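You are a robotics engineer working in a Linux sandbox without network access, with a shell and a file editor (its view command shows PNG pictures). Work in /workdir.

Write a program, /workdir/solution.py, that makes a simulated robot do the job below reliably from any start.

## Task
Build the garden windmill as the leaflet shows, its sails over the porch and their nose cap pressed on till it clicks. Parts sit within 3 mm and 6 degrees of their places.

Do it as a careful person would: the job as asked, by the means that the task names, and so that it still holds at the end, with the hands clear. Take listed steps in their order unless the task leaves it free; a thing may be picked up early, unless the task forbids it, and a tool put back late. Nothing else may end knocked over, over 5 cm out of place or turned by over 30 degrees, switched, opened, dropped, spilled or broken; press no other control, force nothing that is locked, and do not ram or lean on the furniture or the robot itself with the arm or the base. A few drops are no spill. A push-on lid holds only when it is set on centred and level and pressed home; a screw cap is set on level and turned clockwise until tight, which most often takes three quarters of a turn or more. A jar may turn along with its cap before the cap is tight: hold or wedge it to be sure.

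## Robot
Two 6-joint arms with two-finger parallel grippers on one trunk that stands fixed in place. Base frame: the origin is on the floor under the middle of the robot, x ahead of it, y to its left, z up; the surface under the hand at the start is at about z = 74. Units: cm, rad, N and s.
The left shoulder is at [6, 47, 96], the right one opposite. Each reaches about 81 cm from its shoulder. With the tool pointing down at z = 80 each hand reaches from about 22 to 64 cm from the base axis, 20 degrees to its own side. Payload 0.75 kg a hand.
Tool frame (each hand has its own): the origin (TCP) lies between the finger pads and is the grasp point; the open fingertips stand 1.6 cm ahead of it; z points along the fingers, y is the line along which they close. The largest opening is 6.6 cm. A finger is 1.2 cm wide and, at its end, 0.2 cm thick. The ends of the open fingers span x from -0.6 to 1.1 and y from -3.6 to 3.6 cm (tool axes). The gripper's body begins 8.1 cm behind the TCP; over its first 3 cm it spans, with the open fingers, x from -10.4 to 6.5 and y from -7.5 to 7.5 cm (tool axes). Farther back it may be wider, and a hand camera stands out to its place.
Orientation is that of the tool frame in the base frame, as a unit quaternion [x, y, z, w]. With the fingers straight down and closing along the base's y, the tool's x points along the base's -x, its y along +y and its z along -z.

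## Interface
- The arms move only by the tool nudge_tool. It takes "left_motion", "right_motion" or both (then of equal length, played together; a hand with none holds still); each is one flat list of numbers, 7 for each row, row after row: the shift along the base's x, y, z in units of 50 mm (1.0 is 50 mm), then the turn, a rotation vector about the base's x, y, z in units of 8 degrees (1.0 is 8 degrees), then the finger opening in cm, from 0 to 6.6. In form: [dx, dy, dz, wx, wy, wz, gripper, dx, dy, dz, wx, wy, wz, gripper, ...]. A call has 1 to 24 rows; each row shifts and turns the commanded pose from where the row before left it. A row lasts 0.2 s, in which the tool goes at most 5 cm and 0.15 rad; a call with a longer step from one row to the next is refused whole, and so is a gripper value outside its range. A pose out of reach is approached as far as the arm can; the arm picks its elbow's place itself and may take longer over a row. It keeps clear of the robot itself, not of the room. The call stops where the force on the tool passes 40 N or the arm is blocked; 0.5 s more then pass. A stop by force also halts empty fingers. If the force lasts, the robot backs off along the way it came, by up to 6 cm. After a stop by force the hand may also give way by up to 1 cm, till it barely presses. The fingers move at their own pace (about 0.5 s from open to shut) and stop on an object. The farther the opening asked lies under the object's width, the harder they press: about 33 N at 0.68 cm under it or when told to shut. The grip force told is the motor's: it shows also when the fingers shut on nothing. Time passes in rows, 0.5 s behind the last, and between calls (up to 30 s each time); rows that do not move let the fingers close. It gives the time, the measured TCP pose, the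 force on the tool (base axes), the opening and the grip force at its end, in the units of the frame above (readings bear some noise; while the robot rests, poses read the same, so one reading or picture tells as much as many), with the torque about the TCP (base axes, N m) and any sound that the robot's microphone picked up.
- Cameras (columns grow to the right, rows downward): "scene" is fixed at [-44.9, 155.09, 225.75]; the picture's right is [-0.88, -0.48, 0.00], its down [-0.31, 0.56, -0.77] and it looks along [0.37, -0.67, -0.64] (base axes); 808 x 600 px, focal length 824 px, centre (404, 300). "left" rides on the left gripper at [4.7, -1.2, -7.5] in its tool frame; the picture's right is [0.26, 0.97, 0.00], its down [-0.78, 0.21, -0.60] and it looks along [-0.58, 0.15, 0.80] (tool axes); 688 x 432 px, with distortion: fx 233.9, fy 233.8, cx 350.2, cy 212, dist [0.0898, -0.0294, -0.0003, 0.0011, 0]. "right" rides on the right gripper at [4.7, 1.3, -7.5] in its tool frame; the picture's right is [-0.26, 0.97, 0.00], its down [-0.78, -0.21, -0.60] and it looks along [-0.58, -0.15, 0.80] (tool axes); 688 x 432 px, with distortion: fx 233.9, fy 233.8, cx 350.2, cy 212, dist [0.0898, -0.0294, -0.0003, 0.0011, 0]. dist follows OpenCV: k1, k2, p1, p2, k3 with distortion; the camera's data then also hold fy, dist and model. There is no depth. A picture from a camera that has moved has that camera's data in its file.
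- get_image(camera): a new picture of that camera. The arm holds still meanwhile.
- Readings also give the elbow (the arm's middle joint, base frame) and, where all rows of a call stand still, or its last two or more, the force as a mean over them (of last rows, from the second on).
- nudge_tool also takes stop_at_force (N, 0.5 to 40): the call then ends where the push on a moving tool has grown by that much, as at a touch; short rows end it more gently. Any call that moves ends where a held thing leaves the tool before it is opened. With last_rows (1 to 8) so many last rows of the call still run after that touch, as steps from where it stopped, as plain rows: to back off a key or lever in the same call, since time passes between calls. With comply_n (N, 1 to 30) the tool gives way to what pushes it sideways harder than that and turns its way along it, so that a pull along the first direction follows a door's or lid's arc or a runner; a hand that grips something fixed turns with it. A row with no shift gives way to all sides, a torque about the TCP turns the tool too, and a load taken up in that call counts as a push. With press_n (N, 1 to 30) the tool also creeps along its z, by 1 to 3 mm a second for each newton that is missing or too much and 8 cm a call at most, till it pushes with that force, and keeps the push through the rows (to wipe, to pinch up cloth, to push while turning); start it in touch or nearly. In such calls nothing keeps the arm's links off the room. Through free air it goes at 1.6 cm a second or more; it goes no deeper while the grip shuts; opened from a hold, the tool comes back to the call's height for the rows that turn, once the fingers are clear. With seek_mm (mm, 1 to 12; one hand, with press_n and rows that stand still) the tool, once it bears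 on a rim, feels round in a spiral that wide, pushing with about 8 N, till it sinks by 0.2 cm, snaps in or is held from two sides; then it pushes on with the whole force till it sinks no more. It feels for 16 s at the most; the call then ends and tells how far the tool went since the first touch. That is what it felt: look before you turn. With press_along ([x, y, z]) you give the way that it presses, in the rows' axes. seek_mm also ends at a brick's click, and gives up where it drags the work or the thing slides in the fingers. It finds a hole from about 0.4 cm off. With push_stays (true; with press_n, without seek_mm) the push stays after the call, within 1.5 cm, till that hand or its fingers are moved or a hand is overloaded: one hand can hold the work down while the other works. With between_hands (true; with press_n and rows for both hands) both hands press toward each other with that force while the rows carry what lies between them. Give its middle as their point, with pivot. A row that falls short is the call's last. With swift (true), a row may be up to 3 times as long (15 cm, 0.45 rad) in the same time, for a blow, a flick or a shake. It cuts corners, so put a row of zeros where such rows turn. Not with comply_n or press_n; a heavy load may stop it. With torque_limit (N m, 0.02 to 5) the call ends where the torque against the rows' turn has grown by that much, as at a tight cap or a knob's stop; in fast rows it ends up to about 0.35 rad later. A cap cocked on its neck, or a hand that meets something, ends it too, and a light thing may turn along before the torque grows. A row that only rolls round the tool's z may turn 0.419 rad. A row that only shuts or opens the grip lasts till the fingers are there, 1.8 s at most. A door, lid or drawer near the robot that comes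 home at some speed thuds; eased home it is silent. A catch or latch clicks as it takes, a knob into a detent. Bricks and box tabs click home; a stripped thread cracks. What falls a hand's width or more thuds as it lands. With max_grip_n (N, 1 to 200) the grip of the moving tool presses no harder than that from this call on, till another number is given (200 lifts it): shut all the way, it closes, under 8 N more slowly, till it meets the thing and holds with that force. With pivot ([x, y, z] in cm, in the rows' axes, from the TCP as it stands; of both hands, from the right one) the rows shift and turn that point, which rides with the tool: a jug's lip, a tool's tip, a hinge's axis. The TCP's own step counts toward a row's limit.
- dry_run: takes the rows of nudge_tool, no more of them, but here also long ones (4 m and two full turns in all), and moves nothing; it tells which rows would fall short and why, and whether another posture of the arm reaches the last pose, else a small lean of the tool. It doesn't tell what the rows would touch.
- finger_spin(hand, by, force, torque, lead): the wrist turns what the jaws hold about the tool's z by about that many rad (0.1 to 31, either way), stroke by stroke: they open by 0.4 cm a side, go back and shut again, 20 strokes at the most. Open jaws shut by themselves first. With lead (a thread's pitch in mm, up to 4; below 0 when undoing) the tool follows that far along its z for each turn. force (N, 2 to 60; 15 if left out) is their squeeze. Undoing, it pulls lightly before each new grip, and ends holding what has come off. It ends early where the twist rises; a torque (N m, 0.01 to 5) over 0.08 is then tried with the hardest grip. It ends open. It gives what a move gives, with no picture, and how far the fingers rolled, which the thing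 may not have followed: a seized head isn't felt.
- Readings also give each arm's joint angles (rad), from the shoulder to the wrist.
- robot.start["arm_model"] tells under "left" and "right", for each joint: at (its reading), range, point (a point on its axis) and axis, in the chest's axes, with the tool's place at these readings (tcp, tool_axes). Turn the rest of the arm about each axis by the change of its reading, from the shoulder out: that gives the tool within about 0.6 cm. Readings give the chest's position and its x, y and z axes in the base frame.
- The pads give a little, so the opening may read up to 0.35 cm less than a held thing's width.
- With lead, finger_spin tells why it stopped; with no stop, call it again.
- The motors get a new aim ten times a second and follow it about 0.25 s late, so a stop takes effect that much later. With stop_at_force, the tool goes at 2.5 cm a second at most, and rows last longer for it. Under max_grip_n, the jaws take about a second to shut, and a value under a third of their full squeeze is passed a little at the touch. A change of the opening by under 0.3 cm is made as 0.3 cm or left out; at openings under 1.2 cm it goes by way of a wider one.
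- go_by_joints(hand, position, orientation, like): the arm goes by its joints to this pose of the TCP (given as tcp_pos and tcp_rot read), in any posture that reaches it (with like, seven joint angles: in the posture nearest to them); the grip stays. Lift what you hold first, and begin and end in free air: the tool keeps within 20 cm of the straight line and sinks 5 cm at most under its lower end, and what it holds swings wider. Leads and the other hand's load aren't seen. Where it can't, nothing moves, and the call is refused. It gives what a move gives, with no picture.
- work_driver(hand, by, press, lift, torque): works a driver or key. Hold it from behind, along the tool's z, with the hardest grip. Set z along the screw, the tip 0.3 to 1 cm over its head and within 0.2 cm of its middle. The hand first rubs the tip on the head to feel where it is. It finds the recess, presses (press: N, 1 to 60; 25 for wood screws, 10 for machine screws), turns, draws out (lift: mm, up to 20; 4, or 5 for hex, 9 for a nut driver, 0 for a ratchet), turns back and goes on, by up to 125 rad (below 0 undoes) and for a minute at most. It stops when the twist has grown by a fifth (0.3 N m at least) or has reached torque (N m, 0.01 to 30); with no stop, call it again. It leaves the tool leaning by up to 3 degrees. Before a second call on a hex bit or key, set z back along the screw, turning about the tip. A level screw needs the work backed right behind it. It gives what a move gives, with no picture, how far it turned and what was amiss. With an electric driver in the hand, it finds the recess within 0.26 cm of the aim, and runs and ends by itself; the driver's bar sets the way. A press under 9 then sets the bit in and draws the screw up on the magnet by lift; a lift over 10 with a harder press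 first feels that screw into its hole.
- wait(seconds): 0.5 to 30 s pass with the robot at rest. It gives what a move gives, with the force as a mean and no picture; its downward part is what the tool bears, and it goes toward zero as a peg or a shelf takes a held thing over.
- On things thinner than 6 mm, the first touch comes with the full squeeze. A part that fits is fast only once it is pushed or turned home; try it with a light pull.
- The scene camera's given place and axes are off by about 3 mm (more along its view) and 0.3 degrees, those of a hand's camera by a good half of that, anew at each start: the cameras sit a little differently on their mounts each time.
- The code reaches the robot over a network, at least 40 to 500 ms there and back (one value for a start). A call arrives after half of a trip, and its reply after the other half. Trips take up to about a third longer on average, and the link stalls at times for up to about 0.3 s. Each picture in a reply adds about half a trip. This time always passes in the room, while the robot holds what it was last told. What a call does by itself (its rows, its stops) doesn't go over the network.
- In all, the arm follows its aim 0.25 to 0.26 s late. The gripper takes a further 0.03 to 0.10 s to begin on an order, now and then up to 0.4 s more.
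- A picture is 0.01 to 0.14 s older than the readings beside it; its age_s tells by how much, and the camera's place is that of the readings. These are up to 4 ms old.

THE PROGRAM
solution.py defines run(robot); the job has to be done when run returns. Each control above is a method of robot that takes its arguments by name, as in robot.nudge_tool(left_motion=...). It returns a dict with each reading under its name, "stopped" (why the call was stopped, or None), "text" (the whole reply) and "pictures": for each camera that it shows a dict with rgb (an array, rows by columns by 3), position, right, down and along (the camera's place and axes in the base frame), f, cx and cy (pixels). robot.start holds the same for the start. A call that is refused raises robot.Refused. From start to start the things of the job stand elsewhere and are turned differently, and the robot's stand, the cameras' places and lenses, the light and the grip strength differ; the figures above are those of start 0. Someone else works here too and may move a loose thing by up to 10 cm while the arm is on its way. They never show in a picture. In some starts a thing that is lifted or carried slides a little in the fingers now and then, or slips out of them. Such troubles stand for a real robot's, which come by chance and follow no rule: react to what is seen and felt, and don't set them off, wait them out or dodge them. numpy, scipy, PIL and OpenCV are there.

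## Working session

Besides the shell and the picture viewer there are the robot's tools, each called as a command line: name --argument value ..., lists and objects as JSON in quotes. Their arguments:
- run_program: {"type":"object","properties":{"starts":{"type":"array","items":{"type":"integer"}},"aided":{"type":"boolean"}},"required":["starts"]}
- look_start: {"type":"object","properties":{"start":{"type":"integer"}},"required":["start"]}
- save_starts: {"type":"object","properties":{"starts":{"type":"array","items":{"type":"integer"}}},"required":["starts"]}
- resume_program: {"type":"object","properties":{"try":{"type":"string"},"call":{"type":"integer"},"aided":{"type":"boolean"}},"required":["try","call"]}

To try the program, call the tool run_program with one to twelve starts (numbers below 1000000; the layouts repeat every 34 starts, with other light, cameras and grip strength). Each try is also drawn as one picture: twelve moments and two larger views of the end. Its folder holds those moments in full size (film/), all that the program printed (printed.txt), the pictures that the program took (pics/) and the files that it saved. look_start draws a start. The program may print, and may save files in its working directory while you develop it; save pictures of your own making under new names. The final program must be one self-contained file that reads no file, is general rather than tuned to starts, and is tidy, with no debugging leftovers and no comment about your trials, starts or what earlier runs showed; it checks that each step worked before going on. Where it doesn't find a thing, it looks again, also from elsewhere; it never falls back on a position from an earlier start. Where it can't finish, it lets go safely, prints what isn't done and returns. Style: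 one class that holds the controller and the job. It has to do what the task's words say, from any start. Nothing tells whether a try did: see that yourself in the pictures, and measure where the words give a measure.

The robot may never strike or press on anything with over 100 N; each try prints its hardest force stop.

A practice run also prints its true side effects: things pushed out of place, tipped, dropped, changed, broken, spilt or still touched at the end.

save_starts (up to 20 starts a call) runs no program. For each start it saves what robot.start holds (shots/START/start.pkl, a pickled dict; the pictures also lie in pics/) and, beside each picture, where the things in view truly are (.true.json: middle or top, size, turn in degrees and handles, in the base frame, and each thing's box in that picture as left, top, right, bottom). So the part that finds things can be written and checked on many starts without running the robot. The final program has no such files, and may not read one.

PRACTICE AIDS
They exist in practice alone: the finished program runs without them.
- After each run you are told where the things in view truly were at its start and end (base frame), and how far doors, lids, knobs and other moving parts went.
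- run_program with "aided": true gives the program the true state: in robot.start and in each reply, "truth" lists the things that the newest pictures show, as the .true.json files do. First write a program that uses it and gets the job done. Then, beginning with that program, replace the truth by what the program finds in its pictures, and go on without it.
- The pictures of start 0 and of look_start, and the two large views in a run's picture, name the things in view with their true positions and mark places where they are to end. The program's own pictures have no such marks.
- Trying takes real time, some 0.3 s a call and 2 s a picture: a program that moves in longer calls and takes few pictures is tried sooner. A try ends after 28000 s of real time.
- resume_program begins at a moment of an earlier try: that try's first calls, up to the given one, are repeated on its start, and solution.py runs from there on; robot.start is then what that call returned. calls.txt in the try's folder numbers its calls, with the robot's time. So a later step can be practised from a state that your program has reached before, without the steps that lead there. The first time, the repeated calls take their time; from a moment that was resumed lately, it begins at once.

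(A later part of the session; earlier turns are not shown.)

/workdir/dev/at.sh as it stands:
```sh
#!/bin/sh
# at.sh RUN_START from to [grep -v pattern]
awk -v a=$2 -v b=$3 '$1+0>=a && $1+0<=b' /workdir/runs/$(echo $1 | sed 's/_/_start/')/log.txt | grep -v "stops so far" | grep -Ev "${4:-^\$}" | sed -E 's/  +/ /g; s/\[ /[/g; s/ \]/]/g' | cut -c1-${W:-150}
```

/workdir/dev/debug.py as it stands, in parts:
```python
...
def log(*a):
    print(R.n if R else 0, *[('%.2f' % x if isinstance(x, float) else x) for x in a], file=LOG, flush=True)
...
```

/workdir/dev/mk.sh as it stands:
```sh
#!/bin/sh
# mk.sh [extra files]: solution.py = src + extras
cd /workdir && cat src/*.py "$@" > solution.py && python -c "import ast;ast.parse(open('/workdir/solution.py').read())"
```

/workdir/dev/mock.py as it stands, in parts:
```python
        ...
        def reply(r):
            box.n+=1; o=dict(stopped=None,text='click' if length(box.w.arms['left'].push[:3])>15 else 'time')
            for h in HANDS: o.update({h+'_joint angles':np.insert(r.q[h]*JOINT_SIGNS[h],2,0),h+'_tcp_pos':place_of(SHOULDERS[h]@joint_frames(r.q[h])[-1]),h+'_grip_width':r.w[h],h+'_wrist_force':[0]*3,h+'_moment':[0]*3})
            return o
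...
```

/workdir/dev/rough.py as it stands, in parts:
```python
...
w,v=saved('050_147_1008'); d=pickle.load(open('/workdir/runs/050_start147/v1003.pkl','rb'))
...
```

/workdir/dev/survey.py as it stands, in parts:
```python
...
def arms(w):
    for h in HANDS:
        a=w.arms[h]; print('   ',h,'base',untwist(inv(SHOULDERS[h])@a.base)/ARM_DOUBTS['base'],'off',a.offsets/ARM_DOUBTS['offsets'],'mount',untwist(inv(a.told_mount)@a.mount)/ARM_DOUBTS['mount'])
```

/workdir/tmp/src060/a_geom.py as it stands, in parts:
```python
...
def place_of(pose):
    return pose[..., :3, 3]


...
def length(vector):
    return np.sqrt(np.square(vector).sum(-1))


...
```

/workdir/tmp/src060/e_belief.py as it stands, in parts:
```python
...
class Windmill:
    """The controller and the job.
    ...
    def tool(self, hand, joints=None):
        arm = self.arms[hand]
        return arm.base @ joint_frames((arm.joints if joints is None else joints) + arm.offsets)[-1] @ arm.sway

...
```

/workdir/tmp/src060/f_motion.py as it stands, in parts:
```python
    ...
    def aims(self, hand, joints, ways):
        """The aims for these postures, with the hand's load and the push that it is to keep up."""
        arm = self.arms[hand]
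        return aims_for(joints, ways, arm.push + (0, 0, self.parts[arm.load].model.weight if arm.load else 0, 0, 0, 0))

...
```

```bash
cd /workdir && grep -n "^ *12\(2[2-9]\|30\)\b" runs/060_start250/calls.txt | cut -c1-600; ls runs/060_start250 | grep -i "v12[12]"; cat src/g_plan.py
```

```text
1222:1222 1565.4 s get_image
1223:1223 1570.6 s nudge_tool
1224:1224 1570.7 s get_image
1225:1225 1577.0 s nudge_tool
1226:1226 1579.0 s nudge_tool
1227:1227 1579.9 s go_by_joints
1228:1228 1585.3 s nudge_tool
1229:1229 1585.5 s get_image
1230:1230 1591.2 s nudge_tool
v1210.jpg
v1210.pkl
v1215.jpg
v1215.pkl
v1219.jpg
v1219.pkl
v1222.jpg
v1222.pkl
v1224.jpg
v1224.pkl
v1229.jpg
v1229.pkl
    # ------------------------------------------------------------ planning

    def obstacles(self, but=()):
        wall = [] if self.table is None else [(SHED_WALL, self.table)]
        return [(part.model.bulk, self.pose_of(name)) for name, part in self.parts.items() if name not in but] + wall

    def arm_balls(self, hand, postures, balls, told=False):
        """Centres, for each posture, and radii of the forearm's balls and of these, which ride with the tool.

        They are where they are believed to be, or where the robot's own readings tell.
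        """
        arm = self.arms[hand]
        base, offsets = (SHOULDERS[hand], 0) if told else (arm.base, arm.offsets)
        frames = joint_frames(postures + offsets)
        centres = [apply(base @ frames[j], some[:, :3]) for j, some in ((3, FOREARM_BALLS), (5, balls))]
        return np.concatenate(centres, -2), np.r_[FOREARM_BALLS[:, 3], balls[:, 3]]

    def clearance(self, hand, postures, balls, obstacles, alone=False):
        """For each posture, how near the arm comes to the obstacles, the table, the robot's base or the other arm."""
        centres, radii = self.arm_balls(hand, postures, balls)
        gap = np.min([gaps(centres, radii, obstacles), (centres[..., Z] - radii).min(1) - TABLE,
                      gaps(*self.arm_balls(hand, postures, balls, True), [(PLATFORM, np.eye(4))])], axis=0)
        other = self.arms[OTHER[hand]]
        theirs = self.arm_balls(OTHER[hand], other.joints, np.vstack([HAND_BALLS, finger_balls(other.width)]))
        for centre, size in () if alone else zip(*theirs):
            near = length(centres[:, -1] - centre) < 35
            gap[near] = np.minimum(gap[near], (length(centres[near] - centre) - radii).min(1) - size - 0.5)
        return gap

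    def body(self, hand):
        """The balls that stand for a hand and what it holds."""
        arm = self.arms[hand]
        if not arm.load:
            return hand_balls(max(arm.width, arm.opening))
        return np.vstack([hand_balls(arm.width), load_balls(self.parts[arm.load].model, self.hold(hand))])

    def hold(self, hand):
        """The pose of the held part in the tool's axes."""
        return self.arms[hand].mount @ self.parts[self.arms[hand].load].pose

    def route(self, hand, goal):
        """Postures that lead to the goal well clear of everything; ways grow from both ends till two of them meet."""
        arm = self.arms[hand]
        balls, obstacles, ends = self.body(hand), self.obstacles([arm.load]), np.array([arm.joints, goal])
        places, least = place_of(self.tool(hand, ends)), self.clearance(hand, ends, balls, obstacles)

        def clear(start, end):
            track = np.linspace(start, end, int(strides(np.linspace(start, end, 9), 1, 0.07).sum()) + 2)
            away = np.maximum(length(place_of(self.tool(hand, track))[:, None] - places),
                              length(track[:, None] - ends) / 0.1)
            needed = np.minimum(np.interp(attempt, (60, 400), (1.8, 0.8)),
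                                (least - 0.3 + away / (4 + attempt / 8)).min(1))
            return all((self.clearance(hand, track[some], balls, obstacles) > needed[some]).all()
                       for some in (np.s_[::-6], np.s_[:]))

        ways = [[end[None]] for end in ends]
        for attempt in range(1000):
            ours, theirs = ways[attempt % 2], ways[1 - attempt % 2]
            way, daring = ours[self.random.integers(len(ours)) * (attempt > 8)], min(attempt // 9, 3)
            if attempt:
                tool, (rise, back, fold) = self.tool(hand, way[-1]), self.random.random(3)
                shift = UP * (16 * rise ** 2 if daring else 2.5 * attempt + 1)
                shift += daring * (self.random.normal(size=3) * (2, 2, 1) - 4 * back * tool[:3, Z])
                stop = self.joints_for(hand, shifted(tool, shift))
                if attempt > 60 and attempt % 4 > 1:
                    stop = way[-1] + self.random.normal(size=6) * self.random.random(6) * 0.4
                stop = np.clip(stop, JOINT_LOW, JOINT_HIGH)
                way = np.vstack([way, stop + (PARKED - stop) * fold ** 4 * (daring > 0)])
                if not clear(*way[-2:]):
                    continue
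                ours.append(way)
            for other in sorted(theirs, key=lambda other: length(other[-1] - way[-1]))[:5]:
                if clear(way[-1], other[-1]):
                    stops = np.vstack([way, other[::-1]])[::-1 if attempt % 2 else 1]
                    return resample(stops, np.arange(len(stops)), np.arange(8 * len(stops) - 7) / 8)
        raise RuntimeError("there is no clear way")

    def open_wide(self, hand, *postures):
        """Opens empty jaws, for the camera's sake, as far as they stay clear here and in these postures."""
        if not self.arms[hand].grip:
            postures, obstacles = np.array([self.arms[hand].joints, *postures]), self.obstacles()
            self.set_jaws(hand, max(np.linspace(WIDEST, 1.6, 6), key=lambda opening: min(
                0.8, *self.clearance(hand, postures, hand_balls(opening), obstacles))))

    def travel(self, hand, goal, pace=3.5):
        """Takes an arm to a posture by a clear way."""
        self.open_wide(hand, goal)
        self.follow(hand, self.route(hand, goal), pace)
        self.open_wide(hand)

    def park(self, hand):
        if not self.arms[hand].parked:
            self.travel(hand, PARKED)
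            self.arms[hand].parked = True

    def viewpoints(self, hand, point, distance):
        """Clear postures in which the hand's camera has this point just beyond the fingertips."""
        heading, pitch, roll = np.mgrid[0:360:20, -20:90:20, -150:151:75].reshape(3, -1) * DEG
        tools = spin(Z, heading) @ spin(Y, np.pi - pitch) @ spin(Z, roll)
        target = self.arms[hand].mount @ spin(X, 20 * DEG) @ move(z=distance)
        postures = self.joints_for(hand, shifted(tools, point - place_of(tools @ target)))
        postures = postures[joint_room(postures) > 0.1]
        return postures[self.clearance(hand, postures, hand_balls(WIDEST), self.obstacles()) > 2.5]

    def vantage(self, hand, point, names, but=(), sweep=np.zeros(3)):
        """The clear posture from which the hand's camera tells best where these parts are around a point, if any.

        It leaves the other hand and its load room to move by `sweep`.
        """
        postures = np.vstack([self.viewpoints(hand, point, distance) for distance in (14, 19, 26)])
        cameras, other = self.camera(hand, postures), self.arms[OTHER[hand]]
        sights = place_of(cameras) - point
        centres, radii = self.arm_balls(OTHER[hand], other.joints, HAND_BALLS)
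        lines = point + np.linspace(0, 1, 12)[:, None, None, None] * sights[:, None]
        usable = (length(lines - centres) > radii + 1).all((0, 2)) & (unit(sights)[:, Z] > 0.25)
        for eye in but:
            usable &= unit(sights) @ unit(eye - point) < 0.85
        for share in (0.5, 1) if other.load and len(postures) else ():
            nearer = self.joints_for(hand, shifted(self.tool(hand, postures), -share * sweep))
            load = MODELS[other.load].bulk, self.pose_of(other.load)
            usable &= self.clearance(hand, nearer, hand_balls(WIDEST), [load]) > 2
        best = Bag(doubt=np.inf, posture=None)
        for k in self.random.permutation(np.flatnonzero(usable))[:40]:
            view, doubt = changed(self.arms[hand].view, pose=cameras[k], jaws=self.jaws(cameras[k])), 0
            for name in names:
                pose = self.pose_of(name)
                motion = visible_edges(view, self.scene_of(view, name)).motion @ adjoint(inv(pose) @ move(*point))
                doubt += np.trace(inv(0.1 * motion.T @ motion + np.diag(np.repeat([0.3, 0.05], 3) ** -2))[:3, :3])
            doubt *= 1 + 0.2 * np.abs(postures[k] - self.arms[hand].joints).max()
            if doubt < best.doubt:
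                best = Bag(doubt=doubt, posture=postures[k])
        return best.posture

    def strain(self, hand, tools, out, spare):
        """The cost of holding these tool poses and of leaving them by `out`.

        It is infinite beyond the joints' range, and where the arm hasn't so much reach to spare.
        """
        stations = np.array([tools, shifted(tools, out), drawn_back(tools, out, STAND_OFF)])
        room = joint_room(self.joints_for(hand, stations)).min(0)
        left = REACH - length(place_of(stations @ inv(LINKS[5]) - self.arms[hand].base)).max(0)
        cost = 1.5 * (np.exp(-np.abs(room) / 0.15) + np.exp(-np.abs(left)))
        return np.where((room > 0.02) & (left > spare), cost, np.inf)

    def station(self, name, poses, out=LIFT * UP, costs=0, obstacles=None, spare=0):
        """Poses at which a part may be taken or left, with the cost of each hand's grips at each."""
        thing = MODELS[name]
        tools = poses[:, None] @ np.array([grip.pose for grip in thing.grips])
        table = np.array([self.strain(hand, tools, out, spare) for hand in HANDS]) + np.reshape(costs, (-1, 1))
        table += [grip.cost / 2 for grip in thing.grips]
        obstacles = self.obstacles(self.pile(name)) if obstacles is None else obstacles
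        return Bag(thing=thing, poses=poses, out=out, spare=spare, tools=tools, table=table,
                   tested=np.zeros(table.shape, bool), obstacles=obstacles)

    def source(self, name, skew=0):
        """The station where a part lies, to be gripped askew by this angle; after failures, other grips get a turn."""
        station = self.station(name, self.pose_of(name) @ MODELS[name].likes @ spin(Z, skew))
        station.table += self.random.random((2, 1, len(station.thing.grips))) * 0.5 * self.failures.count(name)
        return station

    def goal(self, name, seats, costs=0):
        station = self.station(name, np.array([self.seat_pose(seat) for seat in seats]),
                               self.entry(seats[0])[:3, :3] @ seats[0].start, costs)
        station.seats = seats
        return station

    def has_room(self, station, side, number, grip):
        """Whether the hand can come to a grip at a station, shut and leave it; if not, that grip is struck."""
        tool, hand, thing = station.tools[number, grip], HANDS[side], station.thing
        if not station.tested[side, number, grip]:
            same = np.abs(station.tools - tool).max((2, 3)) < 0.01
            station.tested[side, same] = True
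            postures = self.joints_for(hand, drawn_back(tool, station.out, np.array([0, 0.4, 1])[:, None] * STAND_OFF))
            tests = ((postures, thing.grips[grip].opening, [(thing.bulk, station.poses[number])]),
                     (postures[:1], thing.grips[grip].width + 0.4, []))
            rooms = (self.clearance(hand, some, hand_balls(opening, station.spare), station.obstacles + own, True)
                     for some, opening, own in tests)
            if any(room.min() < 0.1 for room in rooms):
                station.table[side, same] = np.inf
        return np.isfinite(station.table[side, number, grip])

    def choose(self, *stations, limit=np.inf):
        """The first leg of the cheapest way to carry a part from station to station, if one is under the limit."""
        while True:
            legs, rest = [], 0
            for here, there in list(zip(stations, stations[1:]))[::-1]:
                arriving = there.table + np.reshape(rest, (-1, 1))
                leaving = here.table + arriving.min(1, keepdims=True)
                legs, rest = [(here, there, leaving, arriving)] + legs, leaving.min((0, 2))
            if rest.min() >= limit:
                return None
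            number, stops = rest.argmin(), []
            for here, there, leaving, arriving in legs:
                side, grip = divmod(leaving[:, number].argmin(), leaving.shape[2])
                stops.append((here, side, number, grip))
                number = arriving[side, :, grip].argmin()
                stops.append((there, side, number, grip))
            if all(self.has_room(*stop) for stop in stops):
                (here, side, start, grip), (_, _, end, _) = stops[:2]
                return Bag(cost=rest.min(), hand=HANDS[side], grip=here.thing.grips[grip], start=start, end=end)

    def free_spots(self, name, keep_off=(), rest=np.eye(4)):
        """The station of the places where a part may wait: its holder, or clear spots of the table, best upright."""
        if name in HOLDERS and rest is not PRONE:
            slots = [SEATS[other] for other in RAILINGS if name in RAILINGS and not self.mounted(other)]
            return self.goal(name, [changed(seat, pose=seat.pose @ like)
                                    for seat in [HOLDERS[name]] + slots for like in MODELS[name].likes])
        rolls = name == "finial"
        rests = np.array([rest, *TOPPLED[name]] if rolls else [rest])
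        stances = self.random.uniform((22, -60, -np.pi), (68, 60, np.pi), (12000, 3))
        balls = np.vstack([load_balls(MODELS[name], pose) for pose in (np.eye(4), *rests)])
        balls = balls[np.unique((balls[:, :2] / 1.5).round(), axis=0, return_index=True)[1]]
        centres = apply(standing(stances), balls[:, :3] * (1, 1, 0))
        yards = [(YARD, pose) for pose in (self.pose_of("foot"), *keep_off)]
        gap = gaps(centres, balls[:, 3], self.obstacles([name]) + yards, 6)
        clear = np.flatnonzero((gap > 1.8) & self.on_table(centres, 8 if rolls else 3).all(1))
        clear = np.sort(clear[np.unique(stances[clear] // (4, 4, 1.6), axis=0, return_index=True)[1]])[:300]
        if not len(clear):
            raise RuntimeError(f"there is no room for the {name}")
        poses = standing(stances[clear]) @ rests[clear % len(rests)]
        distances = length(place_of(poses - self.pose_of(name)))
        costs = 2 * np.exp(rolls - gap[clear] / 2) + 0.01 * distances + 2 * (1 - poses[:, Z, Z])
        return self.goal(name, [spot_at(pose) for pose in poses], costs)

    def backing(self, roof, obstacles, spare=0):
        """For each hand, the grip with which the other one can hold the cap against it, or None."""
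        plans = []
        for side in range(2):
            station = self.station("cap", roof[None], obstacles=obstacles, spare=spare)
            station.table[side] = np.inf
            plans.append(self.choose(station, station))
        return plans

    def prospect(self, name, foot, spare):
        """The station of a part's seat as it will be in its turn, on a foot that stands within `spare` of this pose."""
        poses, seat = dict(foot=foot), SEATS[name]
        for other in STEPS[:STEPS.index(name)]:
            poses[other] = poses[SEATS[other].on] @ SEATS[other].pose
        pose, mill = poses[seat.on] @ seat.pose, [(MODELS[other].bulk, at) for other, at in poses.items()]
        fixtures = self.obstacles(["foot"] + STEPS)
        goal = self.station(name, pose[None], (pose @ seat.lead)[:3, :3] @ seat.start, 0, fixtures + mill, spare)
        for side, plan in enumerate(self.backing(poses["roof"], fixtures + mill, spare) if name == "nose" else ()):
            goal.table[side] += plan.cost if plan else np.inf
        return changed(goal, fixtures=fixtures, mill=mill)

    def toil(self, foot, sources, spare, limit=np.inf, moved=()):
        """How awkward the building is with the foot within `spare` of this pose; the count ends past the limit."""
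        total = 0
        for name, source in sources.items():
            goal, nearer = self.prospect(name, foot, spare), spare * unit(place_of(source.poses[0] - foot))
            source = changed(source, table=source.table.copy(), tested=source.tested & False,
                             obstacles=goal.fixtures + [(bulk, shifted(pose, nearer)) for bulk, pose in goal.mill])
            direct = name not in moved and self.choose(source, goal, limit=HANDY)
            if name == "deck":  # too wide to be passed from hand to hand on the crowded table
                goal.table[int(place_of(source.poses[0])[Y] > 0)] = np.inf
            plan = direct or self.choose(goal, goal)
            total += plan.cost if plan else np.inf
            if plan and not direct and name not in moved:
                walled_in = np.isfinite(sources[name].table).any() and not self.choose(source, source, limit=HANDY)
                total += DETOUR * (20 if name in ("shaft", "finial") else 8 if walled_in else 1)
            if total >= limit:
                break
        return total

    def site(self):
        """The best place to build: the stances that lead the foot there, and the parts that lie in its way."""
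        here = stance_of(self.pose_of("foot"))
        sources = {name: self.source(name) for name in sorted(STEPS, key=lambda name: len(MODELS[name].grips))}
        names = FIXTURES + [name for name in STEPS if not self.parts[name].seat]
        outlines = [apply(self.pose_of(name), MODELS[name].bulk.points) * (1, 1, 0) for name in names]
        outlines = [some[np.unique(some.round(), axis=0, return_index=True)[1]] for some in outlines]
        first, points = np.cumsum([0] + [len(some) for some in outlines[:-1]]), np.vstack(outlines)

        def room(stances):
            x, y, _ = np.abs(apply(inv(standing(stances)), points)).T
            return np.minimum.reduceat(np.maximum(x, y).min(1), first) - 7.5

        needed = np.minimum(room(here[None]) - 0.2, [4 if name == "finial" else 1.5 for name in names])
        best = Bag(cost=self.toil(standing(here), sources, 1.2), legs=[], way=[], blockers=[])
        moves = stance_change(here, np.mgrid[30:50:3, -28:18:3, -np.pi:np.pi:20 * DEG].reshape(3, -1).T)
        efforts = 4 + 0.1 * length(moves * (1, 1, 5))
        for effort, change in sorted(zip(efforts, moves.tolist())):
            there, options = here + change, []
            if effort + 4 > best.cost or not self.on_table(there[None], 9):
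                continue
            crowding = np.minimum.reduceat(length(points[:, :2] - there[:2]), first) < 12
            for legs in ([there], [np.r_[there[:2], here[2]], there], [np.r_[here[:2], there[2]], there]):
                way = resample([here, *legs], np.linspace(0, 1, len(legs) + 1), np.linspace(0, 1, 25))
                blockers = [name for name, hit, near in zip(names, room(way) < needed, crowding)
                            if hit or near and name in STEPS[2:]]
                if not set(blockers) & set(FIXTURES):
                    options.append(Bag(cost=effort + 0.3 * len(legs) + DETOUR * len(blockers), legs=legs,
                                       way=standing(way), blockers=blockers))
            option = min(options, key=lambda option: option.cost, default=best)
            if option.cost + 4 < best.cost:
                option.cost += self.toil(standing(there), sources, 2.5, best.cost - option.cost, option.blockers)
                best = min(best, option, key=lambda option: option.cost)
        return best
```

```bash
cd /workdir && ls runs/060_start250 | grep -v "^v[0-9]" ; cat dev/debug.py; cat dev/full.py; sed -n 1,60p dev/lib.py
```

```text
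calls.txt
edge.txt
film
film.png
log.txt
pics
printed.txt
push.txt
solution.py
state0026.pkl
state0083.pkl
state0236.pkl
state0264.pkl
state0288.pkl
state0325.pkl
state0372.pkl
state0415.pkl
state0464.pkl
state0510.pkl
state0606.pkl
state0655.pkl
state0700.pkl
state0741.pkl
state0784.pkl
state0818.pkl
state0853.pkl
state0873.pkl
state0911.pkl
state0951.pkl
state0983.pkl
state1035.pkl
state1126.pkl
state1151.pkl
state1210.pkl
state1247.pkl
state1318.pkl
state1362.pkl

# ---- dev harness
import pickle, time, os, traceback
np.set_printoptions(precision=2, suppress=True, linewidth=220)
class Counted:
    def __init__(s, r, n=0): s.r, s.n, s.start, s.Refused, s.last = r, n, r.start, r.Refused, r.start
    truth = (); watch = ()
    def __getattr__(s, k):
        def f(**kw):
            s.n += 1
            out = getattr(s.r, k)(**kw)
            if k != 'get_image': s.last = out
            elif 'truth' in out: s.truth = out['truth']
            for l in out['text'].split('\n'):
                if k != 'get_image' and not l.startswith(('time', 'left_', 'right_', 'chest', 'left joints', 'right joints', 'stops so far')): log('NOTE', l[:160])
            return out
        return f
LOG = open('log.txt', 'w'); R = None
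def log(*a):
    print(R.n if R else 0, *[('%.2f' % x if isinstance(x, float) else x) for x in a], file=LOG, flush=True)
Windmill.trace = lambda s, *a: (a[0] != 'cand' or R.n > 40) and log(*a)
_look, _snap = Windmill.look, Windmill.snap
def look(w, hand, *a, **k):
    v = _look(w, hand, *a, **k); v.pose = w.camera(hand)
    pts = [(n, visible_edges(v, w.scene_of(v, n)).pixels.astype(np.float32), f.quality) for n, f in v.fits.items() if f]
    pickle.dump(dict(pts=pts, pose=v.pose, f=v.f, centre=v.centre, light=v.light, hand=hand, arm=Bag(**{**vars(w.arms[hand]),'view':None}), free=cv2.imencode('.png', v.free)[1],
                     parts={n: w.pose_of(n) for n in w.parts}), open('v%04d.pkl' % R.n, 'wb'))
    log('  look', hand, ' '.join('%s:%d' % (n[:3] + n[8:], f.quality * 100) for n, f in v.fits.items() if f))
    for n in R.watch:
        if n in w.parts and R.truth:
            m = w.parts[n].model; c = apply(w.pose_of(n), [(m.low + m.high) / 2])[0]; t = min(R.truth, key=lambda t: length(t['centre'] - c))
            if length(t['centre'] - c) < 2.5: log('    true', t['name'][-8:], t['centre'], t['yaw'], t['tilt'], t['foot_top_z'], 'err', c - t['centre'])
    return v
def snap(w, hand):
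    v = _snap(w, hand); cv2.imwrite('v%04d.jpg' % R.n, v.rgb[..., ::-1], [cv2.IMWRITE_JPEG_QUALITY, 95, cv2.IMWRITE_JPEG_SAMPLING_FACTOR, cv2.IMWRITE_JPEG_SAMPLING_FACTOR_444]); return v
Windmill.look, Windmill.snap = look, snap
_edge = Windmill.edge_to; EDGE = open('edge.txt', 'w')
def edge(w, hand, joints, *a):
    arm = w.arms[hand]; start, before = arm.joints.copy(), arm.aim.copy(); out = _edge(w, hand, joints, *a)
    print(R.n, hand, (arm.load or 'none').split()[0], traceback.extract_stack()[-2].name, *['%.5f' % x for x in np.r_[start, joints, arm.joints, before, arm.aim, R.last[hand + '_wrist_force'], R.last[hand + '_moment']]], file=EDGE, flush=True); return out
Windmill.edge_to = edge
_drive = Windmill.drive; PUSH = open('push.txt', 'w')
def drive(w, **aims):
    try: return _drive(w, **aims)
    finally:
        for h in aims:
            a = w.arms[h]
            if a.push.any(): print(R.n, h, *['%.4f' % x for x in np.r_[a.joints, np.array(aims[h])[-1], a.push, R.last[h + '_wrist_force'], R.last[h + '_moment']]], file=PUSH, flush=True)
Windmill.drive = drive
def save(w, tag):
    d = {k: v for k, v in vars(w).items() if k != 'robot' and not callable(v)}
    d['parts'] = {n: Bag(**{**vars(p), 'model': None, 'seat': p.seat and next((('SEATS', k) for k in SEATS if SEATS[k] is p.seat), 'HOLDERS')}) for n, p in w.parts.items()}
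    pickle.dump((R.n, d), open('state%04d.pkl' % R.n, 'wb')); log('=====', tag, 'cpu', round(time.process_time()))
def begin(robot, resume=None):
    global R
    R = Counted(robot)
    if not resume or 'arm_model' in robot.start and robot.start.get('time', 1) == 0: return Windmill(R)
    if isinstance(resume, list):
        def miss(f):
            arms = pickle.load(open(f, 'rb'))[1]['arms']
            if 'left_tcp_pos' in robot.start: return sum(length(place_of(SHOULDERS[h] @ joint_frames(arms[h].joints)[-1]) - robot.start[h + '_tcp_pos']) for h in HANDS)
            return sum(length(place_of(SHOULDERS[h] @ joint_frames(arms[h].joints)[-1] @ arms[h].told_mount) - p['position']) for h, p in robot.start['pictures'].items() if h in HANDS)
        resume = min(['/workdir/runs/%s_start%s/state%04d.pkl' % (*r.split('_')[:2], int(r.split('_')[2])) for r in resume], key=miss)
    R.which = int(resume.split('_start')[1].split('/')[0])
    w = Windmill.__new__(Windmill); R.n, d = pickle.load(open(resume, 'rb')); vars(w).update(d); w.robot = R
    w.failures = getattr(w, 'failures', [])
    for a in w.arms.values(): a.push = np.resize(a.push, 6)
    for n, p in w.parts.items():
        if hasattr(p, 'seated'): p.seat = 'SEATS' if p.seated else 'HOLDERS' if p.on in FIXTURES else None; del p.seated
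        p.model, p.seat = MODELS[n], p.seat and (SEATS[p.seat[1]] if isinstance(p.seat, tuple) else globals()[p.seat][n])
    return w

_advance = Windmill.advance
def advance(w, n): save(w, n); return _advance(w, n)
Windmill.advance = advance
_place = Windmill.place_foot
def place(w): save(w, 'site'); return _place(w)
Windmill.place_foot = place
import builtins
def print(*a, **k):
    if 'file' not in k: log('TROUBLE' if 'Trouble' in a[0] else 'NOTE', *a, [f.name for f in traceback.extract_tb(__import__('sys').exc_info()[2])][2:])
    if 'file' in k or 'Trouble' not in a[0]: builtins.print(*a, **k)
def run(robot):
    w = begin(robot)
    try: w.build()
    except Exception as e: log('FAIL', e, traceback.format_exc()[-900:])
    save(w, 'end')
import os
os.environ.setdefault('OPENBLAS_NUM_THREADS','1')
import glob,pickle,time,sys,json
exec(compile(''.join(open(f).read() for f in sorted(glob.glob(os.environ.get('SRC','/workdir/src')+'/*.py'))),'/workdir/tmp/all.py','exec'))
open('/workdir/tmp/all.py','w').write(''.join(open(f).read() for f in sorted(glob.glob(os.environ.get('SRC','/workdir/src')+'/*.py'))))
np.set_printoptions(precision=2,suppress=True,linewidth=200)
def sdir(s): return glob.glob(f'/workdir/runs/01[567]_start{s}')[0]
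def sheet(ims,cols,size,name='/workdir/tmp/a.png'):
    out=[]
    for im in ims:
        s=min(size[0]/im.shape[1],size[1]/im.shape[0]); im=cv2.resize(im,None,fx=s,fy=s,interpolation=cv2.INTER_AREA)
        out.append(cv2.copyMakeBorder(im,0,max(0,size[1]-im.shape[0]),0,max(0,size[0]-im.shape[1]),0)[:size[1],:size[0]])
    while len(out)%cols: out.append(np.zeros_like(out[0]))
    cv2.imwrite(name,np.vstack([np.hstack(out[i:i+cols]) for i in range(0,len(out),cols)]))
def draw(rgb,pts,box=None,scale=2,label=''):
    """pts: list of (pixels, weights)"""
    if box is None: box=np.array([0,0,rgb.shape[1],rgb.shape[0]])
    box=np.array(box)
    im=cv2.resize(rgb[box[1]:box[3],box[0]:box[2],::-1],None,fx=scale,fy=scale,interpolation=cv2.INTER_CUBIC)
    for uv,w in pts:
        for i,p in enumerate((uv-box[:2]+.5)*scale-.5):
            cv2.circle(im,tuple(int(round(v*16)) for v in p),16,(255,255,0) if w is None or w[i]>0.25 else (255,0,255),-1,cv2.LINE_AA,4)
    cv2.putText(im,label,(4,18),0,.6,(0,255,0),2)
    return im
TRUE={'windmill foot':'foot','porch':'porch','stage deck':'deck','white railing':'railing','large thatched storey':'large','medium thatched storey':'medium','small thatched storey':'small','green cap floor':'floor','windshaft':'shaft','cap roof':'roof','cream sail pair':'cream','red sail pair':'red','red finial':'finial','yellow nose cap':'nose','nose cap':'nose'}
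class Fake:
    def __init__(s,n):
        s.start=pickle.load(open(f'/workdir/shots/{n}/start.pkl','rb')); s.k={'left':0,'right':0}; s.n=n; s.truth={}
    def get_image(s,camera):
        r=pickle.load(open(f'{sdir(s.n)}/{camera}{s.k[camera]}.pkl','rb')); s.k[camera]+=1
        for t in r['truth']:
            s.truth[TRUE.get(t['name'],t['name'])]=upright(*t['centre'][:2],t['foot_top_z'][0],t['yaw']*DEG)
            if t['name'] not in TRUE: s.other=t
        return r
def overlay(w,v,scale=2,box=None,label='',names=None):
    pts=[]; v.pose=w.camera(v.hand,v.joints)
    for n in names or w.parts:
        e=visible_edges(v,w.scene_of(v,n))
        if len(e.pixels)>3: pts.append((e.pixels,edge_strength(v,e,1).max(1)))
    return draw(v.rgb,pts,box,scale,label)
def state(run,call=None):
    d='/workdir/runs/'+run.replace('_','_start'); f=d+'/state%04d.pkl'%call if call else sorted(glob.glob(d+'/state*.pkl'))[-1]
    w=Windmill.__new__(Windmill); n,d=pickle.load(open(f,'rb')); vars(w).update(d)
    w.failures = getattr(w, 'failures', [])
    for a in w.arms.values(): a.push = np.resize(a.push, 6)
    for n, p in w.parts.items():
        if hasattr(p, 'seated'): p.seat = 'SEATS' if p.seated else 'HOLDERS' if p.on in FIXTURES else None; del p.seated
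        p.model, p.seat = MODELS[n], p.seat and (SEATS[p.seat[1]] if isinstance(p.seat, tuple) else globals()[p.seat][n])
    return w
def why(w,st,show=10):
    names=[next((n for n,m in MODELS.items() if m.bulk is o[0]),'?') for o in st.obstacles]
    for i in np.argsort(st.table.ravel())[:show]:
        h,k,g=np.unravel_index(i,st.table.shape); G=st.thing.grips[g]; hand=HANDS[h]
        if np.isinf(st.table[h,k,g]): break
        Q=w.joints_for(hand,drawn_back(st.tools[k,g],st.out,np.array([0,.4,1])[:,None]*STAND_OFF))
        c={n:w.clearance(hand,Q,hand_balls(G.opening),o,True).min() for n,o in [('-',[]),('self',[(st.thing.bulk,st.poses[k])])]+[(n,[o]) for n,o in zip(names,st.obstacles)]}
        n=min(c,key=c.get); print(hand,k,'w',G.width,'tilt',round(np.arcsin(G.pose[Z,X])/DEG),'cost %.2f'%st.table[h,k,g],n,round(c[n],2),Q[0])
def saved(f):
    """a view and a stand-in belief from a saved look"""
    if '/' not in f: r,c=f.rsplit('_',1); f='/workdir/runs/%s/v%04d.pkl'%(r.replace('_','_start'),int(c))
```

```bash
cd /workdir && grep -H "has met something" runs/0[45]*_start*/log.txt runs/060*/log.txt | cut -c1-230
```

```text
runs/048_start125/log.txt:863 TROUBLE Trouble with the small: the left hand has met something. ['look_around', 'travel', 'follow', 'follow', 'drive', 'drive', 'check_move']
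runs/049_start130/log.txt:58 TROUBLE Trouble with the foot: the right hand has met something. ['place_foot', 'set_aside', 'carry', 'deliver', 'insert', 'hover', 'hover', 'poise', 'edge', 'edge_to', 'set_aim', 'check_move']
runs/052_start178/log.txt:996 TROUBLE Trouble with the nose: the left hand has met something. ['advance', '<genexpr>', 'carry', 'deliver', 'watch', 'travel', 'follow', 'drive', 'drive', 'check_move']
runs/054_start197/log.txt:1204 TROUBLE Trouble with the finial: the right hand has met something. ['review', 'travel', 'follow', 'drive', 'drive', 'check_move']
runs/058_start229/log.txt:585 TROUBLE Trouble with the small: the left hand has met something. ['review', 'travel', 'follow', 'drive', 'drive', 'check_move']
runs/060_start250/log.txt:1225 TROUBLE Trouble with the nose: the left hand has met something. ['advance', '<genexpr>', 'carry', 'deliver', 'watch', 'travel', 'follow', 'drive', 'drive', 'check_move']
```

```bash
cd /workdir && W=200 dev/at.sh 060_258 545 600 "head pan\|cand" | head -70
```

```text
545 look right dec:48 foo:29 rac:53 cre:71 flo:56 rai3:55 rai4:45 rai8:64 rai7:51 rai6:45 rai1:50 fin:45 rai2:47 nos:63 rai5:42
546 look left dec:48 foo:40 rac:62 rai3:51 rai4:54 rai5:56 rai1:50 rai2:49 red:28
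550 look right foo:29 rac:52 cre:70 flo:54 fin:50 nos:67 dec:47 rai5:42 rai3:52 rai4:43 rai8:61 rai7:53 rai6:45 rai1:49 rai2:42
551 look left foo:39 rac:60 rai5:58 red:23 dec:47 rai3:54 rai1:45 rai4:53 rai2:45
551 hover [0. 0. 1.02] [-0.14 -0.02 0.99 0. 0. 0.] [0.04 0.01 -0.03]
554 look right foo:28 rac:55 cre:71 flo:55 fin:51 nos:69 dec:47 rai5:43 rai3:54 rai4:43 rai8:61 rai7:51 rai6:46 rai1:48 rai2:43
555 look left foo:40 rac:61 rai5:58 red:22 dec:49 rai3:53 rai1:46 rai2:44 rai4:60
555 hover [0. 0. 1.02] [-0.05 0.01 1.01 0. 0.01 0.] [0.02 0. -0.07]
557 look right foo:27 rac:54 cre:71 flo:55 fin:54 nos:71 dec:47 rai5:48 rai3:56 rai4:44 rai8:64 rai7:51 rai6:45 rai1:49 rai2:46
558 look left foo:40 rac:60 rai5:59 red:24 dec:49 rai3:53 rai1:44 rai4:61 rai2:48
558 lower [0.04 -0.01 0.63 0. 0. 0.] [0.01 -0.01 0.01]
560 look right foo:27 rac:54 cre:71 flo:55 fin:50 nos:72 dec:49 rai5:47 rai3:55 rai4:44 rai8:65 rai7:52 rai6:45 rai1:48 rai2:45
561 look left foo:40 rac:59 rai5:53 cre:39 dec:50 rai1:44 rai3:54 rai4:61 rai2:42
561 lower [0.05 -0.01 0.33 0. -0. 0.] [0.02 -0.01 -0.]
563 look right foo:26 rac:53 cre:71 flo:54 fin:55 nos:71 dec:49 rai5:51 rai3:55 rai4:44 rai8:64 rai7:52 rai6:46 rai1:47 rai2:46
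564 look left foo:42 rac:58 rai5:56 cre:47 dec:47 rai3:51 rai4:51 rai1:45 rai2:42
564 lower [0.04 -0.04 -0. 0. 0. 0.] [0.02 -0. 0.01]
569 upset railing 5 0.30 [0.01 0.35 -0.01 0.1 -0. 0.] 28.03
569 look left dec:47 foo:39 rac:57 rai3:52 rai4:79 rai1:52 rai2:52 rai6:32 flo:47 red:39 rai7:50 nos:66 rai5:79
570 look right dec:49 foo:33 rac:54 cre:71 flo:55 rai3:54 rai4:44 rai8:67 rai5:47 rai7:52 rai6:47 rai1:46 fin:55 rai2:43 nos:69
570 left railing 5 True [-0.01 0.34 0.01 0.1 0. 0.]
574 look left foo:44 dec:52 rai6:57 rai4:32 rai2:10 flo:48 rai1:19 cre:48 rai8:27 rai3:20 rai7:35 fin:45 rai5:46
577 look left dec:48 rai6:48 rac:54 rai4:38 rai7:48 sma:72 nos:74 flo:42 rai5:27
577 review railing 5 2
577 TROUBLE Trouble with the railing 5: the railing 5 does not sit right. ['advance', '<genexpr>', 'carry', 'deliver', 'confirm']
579 look left dec:52 foo:31 cre:56 red:39 rai8:54 rai6:50 rai4:50 rai3:53 rai1:52 rai5:37
581 upset railing 5 1 [-0.01 -0.27 0.08 -0.07 0. 0.] 24.83
581 look left dec:54 foo:37 rac:70 rai4:50 rai3:43 rai2:60 rai6:42 red:53 flo:42 rai7:48 cre:38 roo:35 rai8:43 rai1:36 rai5:46
581 review railing 5 2
581 ===== railing 5 cpu 155
581 plan railing 5 to deck skew 0.00 left 0.31 0.50 0.17
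583 look left dec:46 foo:43 rac:54 rai3:52 rai4:62 rai1:53 rai2:53 rai6:28 flo:45 red:30 rai7:47 nos:66 rai5:72
587 look left dec:43 foo:40 rac:42 rai3:55 rai4:39 rai1:51 rai5:30 rai2:52 rai6:38 red:35 nos:69 flo:63
587 at grip [0.05 0.03 -0.15 -0.01 0.01 0.]
590 look left foo:40 rac:59 rai5:58 cre:46 dec:46 rai3:45 rai4:53 rai1:47 rai2:47
590 hover [0. 0. 0.23] [0.01 0.01 0.18 0. -0. -0.] [0. 0. 0.]
592 look left foo:37 rac:58 rai5:53 cre:45 dec:49 rai3:54 rai4:50 rai1:47 rai2:45
592 lower [0.06 0.03 0.08 -0. -0. 0.] [-0.06 -0.02 -0.09]
597 look left dec:45 foo:36 rac:52 rai3:50 rai4:83 rai1:55 rai2:53 rai6:27 flo:46 rai7:52 nos:64 red:18 rai5:77
597 left railing 5 True [0.03 0.26 -0.02 0.08 0. 0.]
599 look left dec:44 red:60 cre:66 rai2:48 rai4:49 rai3:54 flo:50 rai1:41 rai5:38 rai8:51 sma:77 rai6:51 rai7:58 nos:65
```

```bash
cd /workdir && cat >> dev/debug.py <<'EOF'
_check = Windmill.check_move
def check(w, hands, reply):
    for h in hands:
        a = w.arms[h]
        due = np.clip(a.joints, *(a.joints + a.aim - w.aims(h, a.joints, way) for way in (1, -1)))
        lag = length(place_of(w.tool(h, due) - w.tool(h)))
        if lag > 0.6 and not a.push.any(): log('LAG', h, float(lag), a.joints, (due - a.joints) * 1000, reply[h + '_wrist_force'], reply[h + '_tcp_pos'], traceback.extract_stack()[-4].name)
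    return _check(w, hands, reply)
Windmill.check_move = check
EOF
dev/mk.sh dev/debug.py dev/full.py && cat dev/mockall.sh && timeout 500 dev/mockall.sh 23 2>&1 | tail -3
```

```text
#!/bin/sh
# mockall.sh [layouts]: two at a time
cd /workdir; [ $# = 0 ] && set -- $(seq 0 33)
echo "$@" | tr ' ' '\n' | xargs -P 2 -n 1 timeout 900 python dev/mock.py 2>&1 | grep -v '\^\^' | cut -c1-420 > tmp/mock.txt; sort -n tmp/mock.txt
23 calls 1081 120s carries 23 slides 4 missing [] [] 0
```

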